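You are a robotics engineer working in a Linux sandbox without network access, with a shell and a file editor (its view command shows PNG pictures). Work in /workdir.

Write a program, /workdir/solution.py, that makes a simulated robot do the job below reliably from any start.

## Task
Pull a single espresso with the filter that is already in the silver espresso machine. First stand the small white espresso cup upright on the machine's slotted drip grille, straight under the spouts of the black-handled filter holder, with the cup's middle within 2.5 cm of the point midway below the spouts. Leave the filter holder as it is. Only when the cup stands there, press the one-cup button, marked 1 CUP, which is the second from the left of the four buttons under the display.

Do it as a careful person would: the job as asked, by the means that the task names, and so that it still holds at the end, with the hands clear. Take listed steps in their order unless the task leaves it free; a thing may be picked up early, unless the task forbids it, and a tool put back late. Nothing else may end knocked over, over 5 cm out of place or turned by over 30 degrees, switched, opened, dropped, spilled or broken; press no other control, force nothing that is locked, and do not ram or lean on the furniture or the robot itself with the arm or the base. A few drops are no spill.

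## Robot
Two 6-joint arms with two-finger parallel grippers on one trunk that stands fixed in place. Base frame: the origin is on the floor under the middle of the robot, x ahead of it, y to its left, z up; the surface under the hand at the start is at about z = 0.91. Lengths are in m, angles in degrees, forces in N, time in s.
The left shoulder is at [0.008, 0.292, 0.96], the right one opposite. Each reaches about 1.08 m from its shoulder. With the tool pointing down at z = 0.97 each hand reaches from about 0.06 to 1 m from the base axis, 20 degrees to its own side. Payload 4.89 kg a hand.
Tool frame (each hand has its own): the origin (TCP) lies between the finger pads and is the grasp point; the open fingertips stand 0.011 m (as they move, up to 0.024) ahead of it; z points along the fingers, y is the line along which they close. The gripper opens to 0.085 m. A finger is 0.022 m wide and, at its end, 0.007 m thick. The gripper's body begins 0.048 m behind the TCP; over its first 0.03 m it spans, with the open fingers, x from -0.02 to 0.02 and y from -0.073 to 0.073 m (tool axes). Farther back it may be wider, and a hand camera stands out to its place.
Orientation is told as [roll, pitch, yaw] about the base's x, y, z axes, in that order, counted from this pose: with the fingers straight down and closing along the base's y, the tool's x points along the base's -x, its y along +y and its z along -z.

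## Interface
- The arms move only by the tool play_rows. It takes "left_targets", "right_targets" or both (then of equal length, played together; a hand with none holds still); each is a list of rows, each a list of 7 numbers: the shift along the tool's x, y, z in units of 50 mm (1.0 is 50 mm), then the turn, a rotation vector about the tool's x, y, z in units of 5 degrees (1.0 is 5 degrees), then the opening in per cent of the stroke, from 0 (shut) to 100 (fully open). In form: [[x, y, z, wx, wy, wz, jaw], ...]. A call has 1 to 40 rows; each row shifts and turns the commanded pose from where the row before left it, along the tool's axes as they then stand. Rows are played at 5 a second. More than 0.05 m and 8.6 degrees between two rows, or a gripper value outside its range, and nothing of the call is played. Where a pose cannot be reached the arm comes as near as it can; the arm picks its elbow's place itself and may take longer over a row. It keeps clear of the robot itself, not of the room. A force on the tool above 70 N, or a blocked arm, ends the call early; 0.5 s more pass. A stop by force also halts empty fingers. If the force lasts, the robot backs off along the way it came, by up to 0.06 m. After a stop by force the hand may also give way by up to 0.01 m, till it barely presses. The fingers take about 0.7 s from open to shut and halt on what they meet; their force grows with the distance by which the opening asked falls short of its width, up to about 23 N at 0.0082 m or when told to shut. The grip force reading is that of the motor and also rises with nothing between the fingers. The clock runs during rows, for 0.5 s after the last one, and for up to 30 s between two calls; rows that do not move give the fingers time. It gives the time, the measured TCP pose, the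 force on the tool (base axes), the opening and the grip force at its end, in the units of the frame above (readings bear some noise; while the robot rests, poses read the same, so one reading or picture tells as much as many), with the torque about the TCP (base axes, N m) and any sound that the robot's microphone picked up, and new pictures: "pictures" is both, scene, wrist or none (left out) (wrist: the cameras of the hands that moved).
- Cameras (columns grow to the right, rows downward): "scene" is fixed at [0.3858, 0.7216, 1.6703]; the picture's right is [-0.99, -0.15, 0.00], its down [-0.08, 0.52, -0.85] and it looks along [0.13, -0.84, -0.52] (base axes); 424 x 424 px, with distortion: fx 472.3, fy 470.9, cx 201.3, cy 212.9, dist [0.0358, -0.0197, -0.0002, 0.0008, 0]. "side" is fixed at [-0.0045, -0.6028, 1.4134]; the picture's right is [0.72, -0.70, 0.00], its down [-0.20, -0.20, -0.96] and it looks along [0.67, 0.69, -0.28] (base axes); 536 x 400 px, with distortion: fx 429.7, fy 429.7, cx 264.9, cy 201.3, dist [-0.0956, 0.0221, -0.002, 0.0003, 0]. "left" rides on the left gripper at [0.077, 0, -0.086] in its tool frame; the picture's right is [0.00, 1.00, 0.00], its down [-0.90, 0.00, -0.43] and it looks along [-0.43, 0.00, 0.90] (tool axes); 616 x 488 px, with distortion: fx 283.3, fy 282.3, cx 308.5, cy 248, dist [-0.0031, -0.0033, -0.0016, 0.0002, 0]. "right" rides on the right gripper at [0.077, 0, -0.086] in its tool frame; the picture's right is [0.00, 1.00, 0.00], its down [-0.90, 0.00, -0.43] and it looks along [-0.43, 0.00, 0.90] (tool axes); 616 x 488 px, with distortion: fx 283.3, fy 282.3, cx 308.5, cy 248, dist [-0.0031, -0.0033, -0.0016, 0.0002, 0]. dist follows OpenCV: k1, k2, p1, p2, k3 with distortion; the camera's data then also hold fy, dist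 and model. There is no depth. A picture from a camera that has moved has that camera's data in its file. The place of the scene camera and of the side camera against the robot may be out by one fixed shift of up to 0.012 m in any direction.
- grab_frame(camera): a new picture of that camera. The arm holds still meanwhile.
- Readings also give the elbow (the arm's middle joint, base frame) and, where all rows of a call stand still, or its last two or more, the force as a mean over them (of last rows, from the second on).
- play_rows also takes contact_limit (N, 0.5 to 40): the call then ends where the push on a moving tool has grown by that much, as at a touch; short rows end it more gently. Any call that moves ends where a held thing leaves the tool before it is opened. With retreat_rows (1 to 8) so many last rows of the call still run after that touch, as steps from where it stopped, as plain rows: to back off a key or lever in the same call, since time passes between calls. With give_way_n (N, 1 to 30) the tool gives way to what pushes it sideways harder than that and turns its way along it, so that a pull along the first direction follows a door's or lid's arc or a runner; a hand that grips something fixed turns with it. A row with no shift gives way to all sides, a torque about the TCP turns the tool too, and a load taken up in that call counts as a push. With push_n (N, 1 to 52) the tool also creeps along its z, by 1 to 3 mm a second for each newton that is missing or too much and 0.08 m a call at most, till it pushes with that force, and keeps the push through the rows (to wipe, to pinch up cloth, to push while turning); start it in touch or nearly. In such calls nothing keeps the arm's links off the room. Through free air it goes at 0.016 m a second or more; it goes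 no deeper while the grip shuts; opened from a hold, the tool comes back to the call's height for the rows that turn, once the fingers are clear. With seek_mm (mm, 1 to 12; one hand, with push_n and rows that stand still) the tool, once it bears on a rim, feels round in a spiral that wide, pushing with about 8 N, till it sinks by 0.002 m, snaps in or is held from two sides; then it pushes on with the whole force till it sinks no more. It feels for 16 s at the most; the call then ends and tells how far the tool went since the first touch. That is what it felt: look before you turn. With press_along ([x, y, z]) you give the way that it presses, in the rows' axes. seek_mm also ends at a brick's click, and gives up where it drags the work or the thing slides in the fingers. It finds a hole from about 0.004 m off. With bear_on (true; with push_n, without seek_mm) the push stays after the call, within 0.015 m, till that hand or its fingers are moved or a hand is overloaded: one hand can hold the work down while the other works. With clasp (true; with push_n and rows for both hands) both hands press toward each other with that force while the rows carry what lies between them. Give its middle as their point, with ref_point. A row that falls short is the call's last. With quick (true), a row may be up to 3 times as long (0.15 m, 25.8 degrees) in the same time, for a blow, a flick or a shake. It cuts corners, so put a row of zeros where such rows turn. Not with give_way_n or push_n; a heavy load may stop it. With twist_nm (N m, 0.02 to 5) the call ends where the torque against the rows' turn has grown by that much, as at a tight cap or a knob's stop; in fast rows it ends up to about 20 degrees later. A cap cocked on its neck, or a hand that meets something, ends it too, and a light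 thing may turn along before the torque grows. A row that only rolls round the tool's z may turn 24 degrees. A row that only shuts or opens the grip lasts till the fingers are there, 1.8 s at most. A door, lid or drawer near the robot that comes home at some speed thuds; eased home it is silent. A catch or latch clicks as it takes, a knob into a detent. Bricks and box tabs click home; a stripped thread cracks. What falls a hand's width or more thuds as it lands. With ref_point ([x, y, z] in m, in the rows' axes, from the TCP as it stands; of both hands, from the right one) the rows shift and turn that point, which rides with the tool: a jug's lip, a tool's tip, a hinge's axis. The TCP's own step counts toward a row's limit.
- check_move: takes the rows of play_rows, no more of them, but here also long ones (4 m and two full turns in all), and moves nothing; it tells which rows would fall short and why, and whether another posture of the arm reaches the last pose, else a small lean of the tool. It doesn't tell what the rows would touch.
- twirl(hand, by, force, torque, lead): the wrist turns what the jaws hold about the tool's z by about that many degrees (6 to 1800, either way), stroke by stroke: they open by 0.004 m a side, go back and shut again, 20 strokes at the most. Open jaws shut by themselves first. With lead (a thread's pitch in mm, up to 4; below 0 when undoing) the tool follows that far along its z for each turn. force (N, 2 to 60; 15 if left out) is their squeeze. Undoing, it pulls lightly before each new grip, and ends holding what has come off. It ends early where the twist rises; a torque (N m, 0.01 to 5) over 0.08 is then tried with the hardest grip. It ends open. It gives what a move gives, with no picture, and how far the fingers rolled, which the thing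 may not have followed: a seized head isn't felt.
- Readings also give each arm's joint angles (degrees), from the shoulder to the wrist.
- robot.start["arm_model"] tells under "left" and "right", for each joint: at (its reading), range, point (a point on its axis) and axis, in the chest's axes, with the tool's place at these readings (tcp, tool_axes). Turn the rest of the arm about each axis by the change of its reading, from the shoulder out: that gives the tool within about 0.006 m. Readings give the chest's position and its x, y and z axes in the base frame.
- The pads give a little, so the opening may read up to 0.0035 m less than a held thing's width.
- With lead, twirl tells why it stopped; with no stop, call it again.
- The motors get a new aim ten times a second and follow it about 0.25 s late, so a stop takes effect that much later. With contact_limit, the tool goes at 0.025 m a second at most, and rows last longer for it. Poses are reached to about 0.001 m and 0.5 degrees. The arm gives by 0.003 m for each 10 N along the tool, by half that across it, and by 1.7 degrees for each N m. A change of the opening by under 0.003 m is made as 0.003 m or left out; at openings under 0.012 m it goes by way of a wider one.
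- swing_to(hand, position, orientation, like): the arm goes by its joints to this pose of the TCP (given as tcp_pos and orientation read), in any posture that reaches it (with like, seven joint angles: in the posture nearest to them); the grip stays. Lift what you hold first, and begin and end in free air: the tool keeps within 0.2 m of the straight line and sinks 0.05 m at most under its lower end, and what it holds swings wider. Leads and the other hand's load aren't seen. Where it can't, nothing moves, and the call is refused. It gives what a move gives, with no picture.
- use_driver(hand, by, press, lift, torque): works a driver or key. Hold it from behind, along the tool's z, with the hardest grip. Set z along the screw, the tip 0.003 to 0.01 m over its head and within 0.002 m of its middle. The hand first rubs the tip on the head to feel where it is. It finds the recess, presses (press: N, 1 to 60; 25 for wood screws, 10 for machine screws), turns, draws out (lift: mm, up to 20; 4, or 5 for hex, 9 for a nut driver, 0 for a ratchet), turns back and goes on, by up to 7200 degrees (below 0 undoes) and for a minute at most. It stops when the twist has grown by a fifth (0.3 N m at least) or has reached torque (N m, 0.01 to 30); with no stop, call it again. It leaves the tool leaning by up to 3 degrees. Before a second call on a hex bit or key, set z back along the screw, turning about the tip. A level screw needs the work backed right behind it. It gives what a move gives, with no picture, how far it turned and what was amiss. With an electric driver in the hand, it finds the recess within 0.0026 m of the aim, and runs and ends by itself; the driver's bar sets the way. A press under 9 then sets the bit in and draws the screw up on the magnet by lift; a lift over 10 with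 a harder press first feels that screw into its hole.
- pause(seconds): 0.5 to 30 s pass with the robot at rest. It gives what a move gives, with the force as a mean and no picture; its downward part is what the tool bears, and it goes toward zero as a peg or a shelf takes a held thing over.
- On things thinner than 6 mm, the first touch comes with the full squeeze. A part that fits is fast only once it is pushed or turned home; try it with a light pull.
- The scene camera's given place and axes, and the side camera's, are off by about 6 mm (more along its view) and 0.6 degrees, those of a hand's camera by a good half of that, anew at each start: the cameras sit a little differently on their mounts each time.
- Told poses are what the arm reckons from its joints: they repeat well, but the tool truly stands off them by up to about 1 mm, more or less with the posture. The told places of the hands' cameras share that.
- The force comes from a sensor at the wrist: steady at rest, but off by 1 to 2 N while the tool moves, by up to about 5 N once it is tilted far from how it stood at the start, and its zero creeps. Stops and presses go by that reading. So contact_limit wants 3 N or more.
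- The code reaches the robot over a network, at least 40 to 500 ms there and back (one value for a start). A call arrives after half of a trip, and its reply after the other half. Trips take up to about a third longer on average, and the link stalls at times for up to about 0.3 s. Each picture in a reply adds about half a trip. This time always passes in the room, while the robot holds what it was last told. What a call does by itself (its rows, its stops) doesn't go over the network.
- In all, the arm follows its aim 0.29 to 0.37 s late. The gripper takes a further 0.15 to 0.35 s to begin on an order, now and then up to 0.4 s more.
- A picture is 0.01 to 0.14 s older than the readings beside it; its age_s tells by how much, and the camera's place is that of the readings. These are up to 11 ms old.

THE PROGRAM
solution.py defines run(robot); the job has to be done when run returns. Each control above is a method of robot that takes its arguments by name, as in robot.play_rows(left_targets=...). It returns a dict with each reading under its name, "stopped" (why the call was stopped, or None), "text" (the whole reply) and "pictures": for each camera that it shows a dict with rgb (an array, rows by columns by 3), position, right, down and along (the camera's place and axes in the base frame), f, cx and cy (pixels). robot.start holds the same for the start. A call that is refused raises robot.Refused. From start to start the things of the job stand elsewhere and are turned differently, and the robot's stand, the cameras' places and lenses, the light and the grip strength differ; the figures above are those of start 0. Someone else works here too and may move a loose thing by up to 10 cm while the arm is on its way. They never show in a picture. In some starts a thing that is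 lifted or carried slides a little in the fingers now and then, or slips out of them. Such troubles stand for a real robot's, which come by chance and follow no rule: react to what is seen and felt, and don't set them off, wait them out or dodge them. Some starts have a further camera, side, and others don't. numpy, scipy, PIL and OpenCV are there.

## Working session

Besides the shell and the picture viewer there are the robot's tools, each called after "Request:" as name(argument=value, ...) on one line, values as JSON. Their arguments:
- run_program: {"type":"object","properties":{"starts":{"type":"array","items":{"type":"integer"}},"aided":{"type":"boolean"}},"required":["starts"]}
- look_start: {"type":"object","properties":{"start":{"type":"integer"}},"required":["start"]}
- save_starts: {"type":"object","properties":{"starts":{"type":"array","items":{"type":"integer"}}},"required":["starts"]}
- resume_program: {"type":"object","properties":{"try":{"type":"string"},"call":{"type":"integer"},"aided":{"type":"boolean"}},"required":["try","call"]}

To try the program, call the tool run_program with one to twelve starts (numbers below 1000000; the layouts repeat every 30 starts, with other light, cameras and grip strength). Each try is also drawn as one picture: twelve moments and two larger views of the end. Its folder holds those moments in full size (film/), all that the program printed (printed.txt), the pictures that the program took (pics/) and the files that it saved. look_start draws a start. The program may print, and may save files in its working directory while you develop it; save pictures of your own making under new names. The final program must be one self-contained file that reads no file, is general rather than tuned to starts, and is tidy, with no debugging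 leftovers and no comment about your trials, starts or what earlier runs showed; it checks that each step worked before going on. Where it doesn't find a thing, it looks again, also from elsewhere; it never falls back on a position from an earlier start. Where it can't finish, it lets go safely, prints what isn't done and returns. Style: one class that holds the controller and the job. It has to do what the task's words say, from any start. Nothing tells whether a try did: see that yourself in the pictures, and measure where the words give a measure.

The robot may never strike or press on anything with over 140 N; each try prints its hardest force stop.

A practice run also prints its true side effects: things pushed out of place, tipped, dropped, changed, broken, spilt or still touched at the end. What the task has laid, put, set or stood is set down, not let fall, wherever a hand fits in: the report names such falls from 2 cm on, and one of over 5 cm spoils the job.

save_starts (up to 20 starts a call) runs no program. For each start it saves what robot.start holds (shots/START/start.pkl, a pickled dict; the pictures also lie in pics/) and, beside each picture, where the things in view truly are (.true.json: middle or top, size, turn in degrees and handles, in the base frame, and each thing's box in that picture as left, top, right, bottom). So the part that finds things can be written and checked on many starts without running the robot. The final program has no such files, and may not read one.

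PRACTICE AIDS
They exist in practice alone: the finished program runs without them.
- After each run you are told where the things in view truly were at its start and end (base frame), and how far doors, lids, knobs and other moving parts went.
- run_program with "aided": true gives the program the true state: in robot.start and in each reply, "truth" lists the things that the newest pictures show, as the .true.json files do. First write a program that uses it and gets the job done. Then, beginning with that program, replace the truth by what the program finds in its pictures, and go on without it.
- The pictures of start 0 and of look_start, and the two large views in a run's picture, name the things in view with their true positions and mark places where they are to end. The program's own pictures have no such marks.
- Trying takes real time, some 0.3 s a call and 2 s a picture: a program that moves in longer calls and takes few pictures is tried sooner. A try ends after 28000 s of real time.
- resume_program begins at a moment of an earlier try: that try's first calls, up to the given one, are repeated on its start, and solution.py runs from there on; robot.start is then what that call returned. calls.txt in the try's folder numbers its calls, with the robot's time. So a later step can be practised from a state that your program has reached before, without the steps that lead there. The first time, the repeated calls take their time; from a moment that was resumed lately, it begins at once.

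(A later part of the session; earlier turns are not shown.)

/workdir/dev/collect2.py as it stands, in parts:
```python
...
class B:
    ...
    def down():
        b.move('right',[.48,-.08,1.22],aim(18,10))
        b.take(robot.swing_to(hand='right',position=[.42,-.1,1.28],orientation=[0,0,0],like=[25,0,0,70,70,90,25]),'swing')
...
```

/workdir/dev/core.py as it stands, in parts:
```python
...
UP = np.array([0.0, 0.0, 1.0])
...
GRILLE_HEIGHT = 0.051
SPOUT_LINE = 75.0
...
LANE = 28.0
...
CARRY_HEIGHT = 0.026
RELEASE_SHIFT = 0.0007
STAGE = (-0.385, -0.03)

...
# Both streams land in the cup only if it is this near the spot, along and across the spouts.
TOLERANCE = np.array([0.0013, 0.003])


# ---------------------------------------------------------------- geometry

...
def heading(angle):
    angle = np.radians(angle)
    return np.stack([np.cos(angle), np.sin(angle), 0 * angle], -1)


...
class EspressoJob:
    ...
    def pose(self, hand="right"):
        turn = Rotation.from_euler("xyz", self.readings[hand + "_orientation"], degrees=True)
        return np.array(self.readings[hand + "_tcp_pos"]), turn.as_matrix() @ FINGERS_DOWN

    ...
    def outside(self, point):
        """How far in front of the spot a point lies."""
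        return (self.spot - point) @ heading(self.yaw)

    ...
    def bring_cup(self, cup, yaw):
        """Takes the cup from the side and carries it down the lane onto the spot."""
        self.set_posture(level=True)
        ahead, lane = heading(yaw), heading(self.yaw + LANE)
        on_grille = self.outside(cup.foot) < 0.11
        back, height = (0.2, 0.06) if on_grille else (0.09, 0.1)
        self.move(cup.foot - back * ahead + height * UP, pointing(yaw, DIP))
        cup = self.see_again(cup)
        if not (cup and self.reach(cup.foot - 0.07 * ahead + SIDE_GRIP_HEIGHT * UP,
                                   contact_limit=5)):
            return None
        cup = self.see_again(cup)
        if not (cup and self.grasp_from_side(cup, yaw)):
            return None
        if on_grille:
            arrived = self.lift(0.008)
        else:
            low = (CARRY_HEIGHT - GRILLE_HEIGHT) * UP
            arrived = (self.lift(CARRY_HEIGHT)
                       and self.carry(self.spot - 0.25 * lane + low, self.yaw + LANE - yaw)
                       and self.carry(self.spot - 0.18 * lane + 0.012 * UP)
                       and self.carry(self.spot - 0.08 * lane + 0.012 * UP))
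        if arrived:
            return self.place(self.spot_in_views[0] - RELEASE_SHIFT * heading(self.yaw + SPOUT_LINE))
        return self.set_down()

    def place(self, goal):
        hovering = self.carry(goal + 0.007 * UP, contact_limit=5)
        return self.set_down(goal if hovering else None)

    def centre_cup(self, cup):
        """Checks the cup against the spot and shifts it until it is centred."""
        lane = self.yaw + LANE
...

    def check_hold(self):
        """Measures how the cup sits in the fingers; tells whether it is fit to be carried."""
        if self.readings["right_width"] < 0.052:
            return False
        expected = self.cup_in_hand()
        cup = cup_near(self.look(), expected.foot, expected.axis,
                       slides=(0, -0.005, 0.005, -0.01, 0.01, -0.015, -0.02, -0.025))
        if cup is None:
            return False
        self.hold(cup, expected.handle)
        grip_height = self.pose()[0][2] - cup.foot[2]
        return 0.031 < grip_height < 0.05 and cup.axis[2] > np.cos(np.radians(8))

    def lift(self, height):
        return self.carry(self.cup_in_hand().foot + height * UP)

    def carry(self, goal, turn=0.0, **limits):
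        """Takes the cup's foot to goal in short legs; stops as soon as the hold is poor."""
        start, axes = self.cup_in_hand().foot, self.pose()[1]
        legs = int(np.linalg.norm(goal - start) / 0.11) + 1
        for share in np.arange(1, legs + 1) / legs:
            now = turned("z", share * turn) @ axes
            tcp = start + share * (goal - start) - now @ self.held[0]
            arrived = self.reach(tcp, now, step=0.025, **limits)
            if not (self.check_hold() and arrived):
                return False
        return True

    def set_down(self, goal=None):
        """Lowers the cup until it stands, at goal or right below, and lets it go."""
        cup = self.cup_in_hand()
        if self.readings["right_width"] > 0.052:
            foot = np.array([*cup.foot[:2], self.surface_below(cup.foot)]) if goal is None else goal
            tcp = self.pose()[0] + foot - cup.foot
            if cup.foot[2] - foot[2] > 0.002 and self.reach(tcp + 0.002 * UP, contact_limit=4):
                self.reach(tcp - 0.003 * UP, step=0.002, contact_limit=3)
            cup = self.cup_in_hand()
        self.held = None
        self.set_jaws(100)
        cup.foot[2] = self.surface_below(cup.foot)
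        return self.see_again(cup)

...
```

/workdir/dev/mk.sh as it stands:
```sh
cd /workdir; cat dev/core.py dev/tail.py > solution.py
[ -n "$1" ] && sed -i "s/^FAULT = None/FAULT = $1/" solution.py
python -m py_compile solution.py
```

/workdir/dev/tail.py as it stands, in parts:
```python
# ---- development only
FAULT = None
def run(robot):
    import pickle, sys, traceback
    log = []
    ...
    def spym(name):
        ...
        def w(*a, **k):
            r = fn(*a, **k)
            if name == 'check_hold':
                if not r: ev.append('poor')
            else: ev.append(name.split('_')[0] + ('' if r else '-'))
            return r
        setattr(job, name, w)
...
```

View /tmp/pre.png

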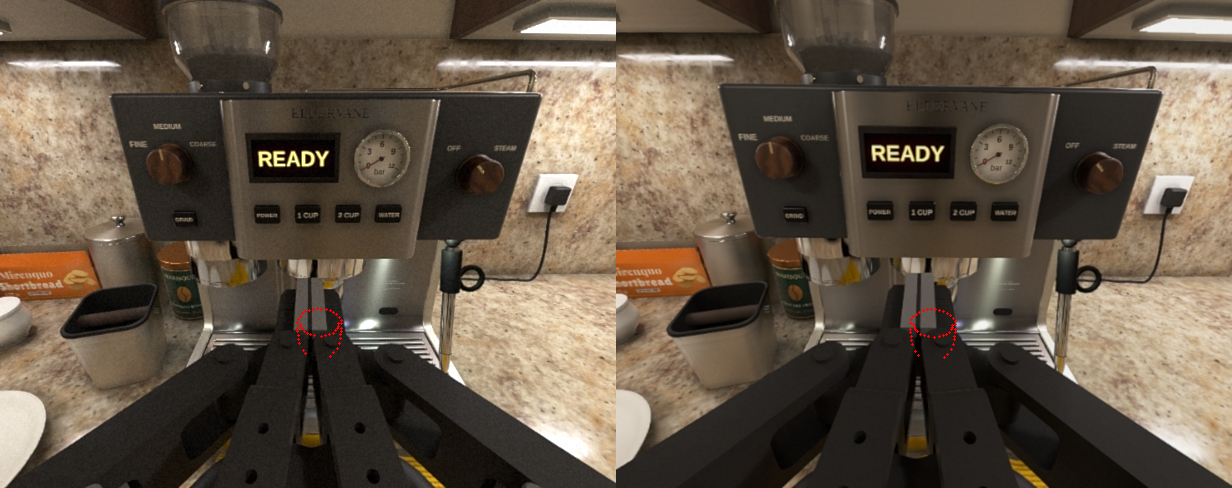

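```bash
cd /workdir/dev; python - <<'E'
s=open('core.py').read()
old=s[s.index("        if on_grille:\n            arrived"):s.index("    def place(self, goal):")]
new='''        if on_grille:
            arrived = self.lift(0.008)
        else:
            entrance = self.spot - 0.25 * lane + (CARRY_HEIGHT - GRILLE_HEIGHT) * UP
            arrived = (self.lift(CARRY_HEIGHT) and self.carry(entrance, self.yaw + LANE - yaw)
                       and self.cross_edge(lane))
        if not arrived:
            return self.set_down()
        return self.place(self.spot_in_views[0] - PLACING_BIAS * heading(self.yaw + SPOUT_LINE))

    def cross_edge(self, lane):
        """Takes the cup up and over the tray's edge, beside which it cannot be set down."""
        before, beyond = (self.spot - far * lane + 0.012 * UP for far in (0.18, 0.08))
        if not self.carry(before) and self.gripping():
            self.carry(before)
        return self.gripping() and self.carry(beyond)

'''
s=s.replace(old,new)
s=s.replace("RELEASE_SHIFT = 0.0007\n","")
s=s.replace("""TOLERANCE = np.array([0.0013, 0.003])
""","""TOLERANCE = np.array([0.0013, 0.003])
# A cup seen in the fingers stands this much farther along the spouts than it appears.
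PLACING_BIAS = 0.0007
""")
s=s.replace('''    def check_hold(self):
        """Measures how the cup sits in the fingers; tells whether it is fit to be carried."""
        if self.readings["right_width"] < 0.052:
''','''    def gripping(self):
        return self.readings["right_width"] > 0.052

    def check_hold(self):
        """Measures how the cup sits in the fingers; tells whether it is fit to be carried."""
        if not self.gripping():
''')
s=s.replace('''        if self.readings["right_width"] > 0.052:
            foot =''','''        if self.gripping():
            foot =''')
s=s.replace("np.linalg.norm(goal - start) / 0.11)","np.linalg.norm(goal - start) / 0.12)")
open('core.py','w').write(s)
t=open('tail.py').read()
t=t.replace("""            if name == 'check_hold':
""","""            if name == 'check_hold':
                o = job.outside(job.pose()[0])
                if POOR and 0.06 < o < 0.18 and ev.count('poor') < 3: r = False
""").replace("FAULT = None\n","FAULT = None\nPOOR = False\n")
open('tail.py','w').write(t)
E
awk 'length>100{print FILENAME": "FNR}' core.py; sh mk.sh; sed -i 's/^POOR = False/POOR = True/' ../solution.py
```

```text
(no output)
```

Request:
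run_program(starts=[7,8,10], aided=true)

```text
start 7: the program ran to its end; ended at 207 s after 142 calls; force stops 0; side effects: none; picture: runs/016_start7/film.png
truly, at the start (base frame, m): espresso cup middle [0.389, -0.049, 0.938], turned -58.0 degrees; brewing spot top [0.887, 0.05, 0.961], turned -90.0 degrees; one-cup button middle [0.807, 0.067, 1.202], slid to -0.0 (shut 0.0, open 0.002)
truly, at the end (base frame, m): espresso cup middle [0.897, 0.055, 0.989], turned 27.0 degrees; brewing spot top [0.887, 0.05, 0.961], turned -90.0 degrees; one-cup button middle [0.807, 0.067, 1.202], slid to -0.0 (shut 0.0, open 0.002); power button middle [0.807, 0.101, 1.202], slid to -0.0 (shut 0.0, open 0.002); two-cup button middle [0.807, 0.033, 1.202], slid to -0.0 (shut 0.0, open 0.002); hot water button middle [0.807, -0.001, 1.202], slid to -0.0 (shut 0.0, open 0.002); pressure needle middle [0.806, 0.01, 1.247], turned to 0.0 degrees (shut 0.0, open 240.0); portafilter middle [0.826, 0.068, 1.088], turned -105.0 degrees; grind size dial middle [0.835, 0.188, 1.238], turned to 60.0 degrees (shut 0.0, open 120.0); grind button middle [0.845, 0.188, 1.185], slid to -0.0 (shut 0.0, open 0.002); steam knob middle [0.835, -0.088, 1.228], turned to 0.0 degrees (shut 0.0, open 90.0); steam wand middle [0.853, -0.099, 1.093], turned to -0.0 degrees (shut 0.0, open 38.0); yellow microfibre cloth middle [0.673, 0.025, 0.915], its own corners [[0.582, 0.179, 0.916], [0.573, -0.113, 0.925], [0.767, -0.13, 0.914], [0.774, 0.173, 0.913]], 98% lying open; drip tray middle [0.852, 0.05, 0.939], turned -90.0 degrees; drip grille middle [0.866, 0.05, 0.957], turned -90.0 degrees; hopper lid middle [0.96, 0.155, 1.38], turned -90.0 degrees
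truly, parts that move: one-cup button slides from 0 (shut) to 2 (open) mm: -0 at the start, -0 to 1.5 on the way, -0 at the end; hot water button slides from 0 (shut) to 2 (open) mm: -0 at the start, -0 to -0 on the way, -0 at the end; two-cup button slides from 0 (shut) to 2 (open) mm: -0 at the start, -0 to -0 on the way, -0 at the end; steam knob turns from 0 (shut) to 90 (open) degrees: 0 at the start, 0 to 0 on the way, 0 at the end; power button slides from 0 (shut) to 2 (open) mm: -0 at the start, -0 to -0 on the way, -0 at the end; steam wand turns from 0 (shut) to 38 (open) degrees: -0 at the start, -0 to -0 on the way, -0 at the end; grind size dial turns from 0 (shut) to 120 (open) degrees: 60 at the start, 60 to 60 on the way, 60 at the end; grind button slides from 0 (shut) to 2 (open) mm: -0 at the start, -0 to -0 on the way, -0 at the end
Done: the cup stands under the spouts and one espresso is pulled.
turn poor poor poor bring place bring centre t 206.6

start 8: the program ran to its end; ended at 189 s after 139 calls; force stops 0; side effects: none; picture: runs/016_start8/film.png
truly, at the start (base frame, m): espresso cup middle [0.43, -0.029, 0.938], turned 141.0 degrees; brewing spot top [0.837, 0.1, 0.961], turned -90.0 degrees; one-cup button middle [0.757, 0.117, 1.202], slid to -0.0 (shut 0.0, open 0.002); steam knob middle [0.785, -0.038, 1.228], turned to 0.0 degrees (shut 0.0, open 90.0); hot water button middle [0.757, 0.049, 1.202], slid to -0.0 (shut 0.0, open 0.002); two-cup button middle [0.757, 0.083, 1.202], slid to -0.0 (shut 0.0, open 0.002); power button middle [0.757, 0.151, 1.202], slid to -0.0 (shut 0.0, open 0.002)
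truly, at the end (base frame, m): espresso cup middle [0.848, 0.105, 0.989], turned 28.0 degrees; brewing spot top [0.837, 0.1, 0.961], turned -90.0 degrees; one-cup button middle [0.757, 0.117, 1.202], slid to -0.0 (shut 0.0, open 0.002); two-cup button middle [0.757, 0.083, 1.202], slid to -0.0 (shut 0.0, open 0.002); power button middle [0.757, 0.151, 1.202], slid to -0.0 (shut 0.0, open 0.002); hot water button middle [0.757, 0.049, 1.202], slid to -0.0 (shut 0.0, open 0.002); pressure needle middle [0.756, 0.06, 1.247], turned to 0.0 degrees (shut 0.0, open 240.0); portafilter middle [0.776, 0.118, 1.088], turned -105.0 degrees; grind size dial middle [0.785, 0.238, 1.238], turned to 60.0 degrees (shut 0.0, open 120.0); grind button middle [0.795, 0.238, 1.185], slid to -0.0 (shut 0.0, open 0.002); steam knob middle [0.785, -0.038, 1.228], turned to 0.0 degrees (shut 0.0, open 90.0); steam wand middle [0.803, -0.049, 1.093], turned to -0.0 degrees (shut 0.0, open 38.0); yellow microfibre cloth middle [0.623, 0.075, 0.915], its own corners [[0.532, 0.229, 0.916], [0.523, -0.064, 0.925], [0.717, -0.08, 0.914], [0.724, 0.223, 0.913]], 98% lying open; drip tray middle [0.802, 0.1, 0.939], turned -90.0 degrees; drip grille middle [0.816, 0.1, 0.957], turned -90.0 degrees; hopper lid middle [0.91, 0.205, 1.38], turned -90.0 degrees
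truly, parts that move: one-cup button slides from 0 (shut) to 2 (open) mm: -0 at the start, -0 to 1.2 on the way, -0 at the end; steam knob turns from 0 (shut) to 90 (open) degrees: 0 at the start, 0 to 0 on the way, 0 at the end; hot water button slides from 0 (shut) to 2 (open) mm: -0 at the start, -0 to -0 on the way, -0 at the end; two-cup button slides from 0 (shut) to 2 (open) mm: -0 at the start, -0 to -0 on the way, -0 at the end; power button slides from 0 (shut) to 2 (open) mm: -0 at the start, -0 to -0 on the way, -0 at the end; steam wand turns from 0 (shut) to 38 (open) degrees: -0 at the start, -0 to -0 on the way, -0 at the end; grind size dial turns from 0 (shut) to 120 (open) degrees: 60 at the start, 60 to 60 on the way, 60 at the end; grind button slides from 0 (shut) to 2 (open) mm: -0 at the start, -0 to -0 on the way, -0 at the end
Done: the cup stands under the spouts and one espresso is pulled.
turn poor poor poor bring place bring centre t 189.1

start 10: the program ran to its end; ended at 197 s after 142 calls; force stops 0; side effects: none; picture: runs/016_start10/film.png
truly, at the start (base frame, m): espresso cup middle [0.318, -0.083, 0.938], turned 123.0 degrees; brewing spot top [0.837, 0.05, 0.961], turned -90.0 degrees; one-cup button middle [0.757, 0.067, 1.202], slid to -0.0 (shut 0.0, open 0.002); power button middle [0.757, 0.101, 1.202], slid to -0.0 (shut 0.0, open 0.002); two-cup button middle [0.757, 0.033, 1.202], slid to -0.0 (shut 0.0, open 0.002); hot water button middle [0.757, -0.001, 1.202], slid to -0.0 (shut 0.0, open 0.002); grind size dial middle [0.785, 0.188, 1.238], turned to 60.0 degrees (shut 0.0, open 120.0); steam knob middle [0.785, -0.088, 1.228], turned to 0.0 degrees (shut 0.0, open 90.0)
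truly, at the end (base frame, m): espresso cup middle [0.848, 0.055, 0.989], turned 28.0 degrees; brewing spot top [0.837, 0.05, 0.961], turned -90.0 degrees; one-cup button middle [0.757, 0.067, 1.202], slid to -0.0 (shut 0.0, open 0.002); power button middle [0.757, 0.101, 1.202], slid to -0.0 (shut 0.0, open 0.002); two-cup button middle [0.757, 0.033, 1.202], slid to -0.0 (shut 0.0, open 0.002); hot water button middle [0.757, -0.001, 1.202], slid to -0.0 (shut 0.0, open 0.002); pressure needle middle [0.756, 0.01, 1.247], turned to 0.0 degrees (shut 0.0, open 240.0); portafilter middle [0.776, 0.068, 1.088], turned -105.0 degrees; grind size dial middle [0.785, 0.188, 1.238], turned to 60.0 degrees (shut 0.0, open 120.0); grind button middle [0.795, 0.188, 1.185], slid to -0.0 (shut 0.0, open 0.002); steam knob middle [0.785, -0.088, 1.228], turned to 0.0 degrees (shut 0.0, open 90.0); steam wand middle [0.803, -0.099, 1.093], turned to -0.0 degrees (shut 0.0, open 38.0); yellow microfibre cloth middle [0.623, 0.025, 0.915], its own corners [[0.532, 0.179, 0.916], [0.523, -0.114, 0.925], [0.717, -0.13, 0.914], [0.724, 0.173, 0.913]], 98% lying open; drip tray middle [0.802, 0.05, 0.939], turned -90.0 degrees; drip grille middle [0.816, 0.05, 0.957], turned -90.0 degrees; hopper lid middle [0.91, 0.155, 1.38], turned -90.0 degrees
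truly, parts that move: one-cup button slides from 0 (shut) to 2 (open) mm: -0 at the start, -0 to 1.4 on the way, -0 at the end; power button slides from 0 (shut) to 2 (open) mm: -0 at the start, -0 to -0 on the way, -0 at the end; two-cup button slides from 0 (shut) to 2 (open) mm: -0 at the start, -0 to -0 on the way, -0 at the end; hot water button slides from 0 (shut) to 2 (open) mm: -0 at the start, -0 to -0 on the way, -0 at the end; grind size dial turns from 0 (shut) to 120 (open) degrees: 60 at the start, 60 to 60 on the way, 60 at the end; steam knob turns from 0 (shut) to 90 (open) degrees: 0 at the start, 0 to 0 on the way, 0 at the end; steam wand turns from 0 (shut) to 38 (open) degrees: -0 at the start, -0 to -0 on the way, -0 at the end; grind button slides from 0 (shut) to 2 (open) mm: -0 at the start, -0 to -0 on the way, -0 at the end
Done: the cup stands under the spouts and one espresso is pulled.
poor turn turn poor poor place bring centre t 196.6
```

```bash
cd /workdir; cp dev/core.py solution.py; python -m py_compile solution.py; python -m pyflakes solution.py 2>&1 | head; grep -n -i -E "truth|open\(|pickle|debug|trial|todo" solution.py; wc -l solution.py; md5sum solution.py
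```

```text
python3.13: No module named pyflakes
854 solution.py
38c19fdd39a89d93af26f96490c51e34  solution.py
```

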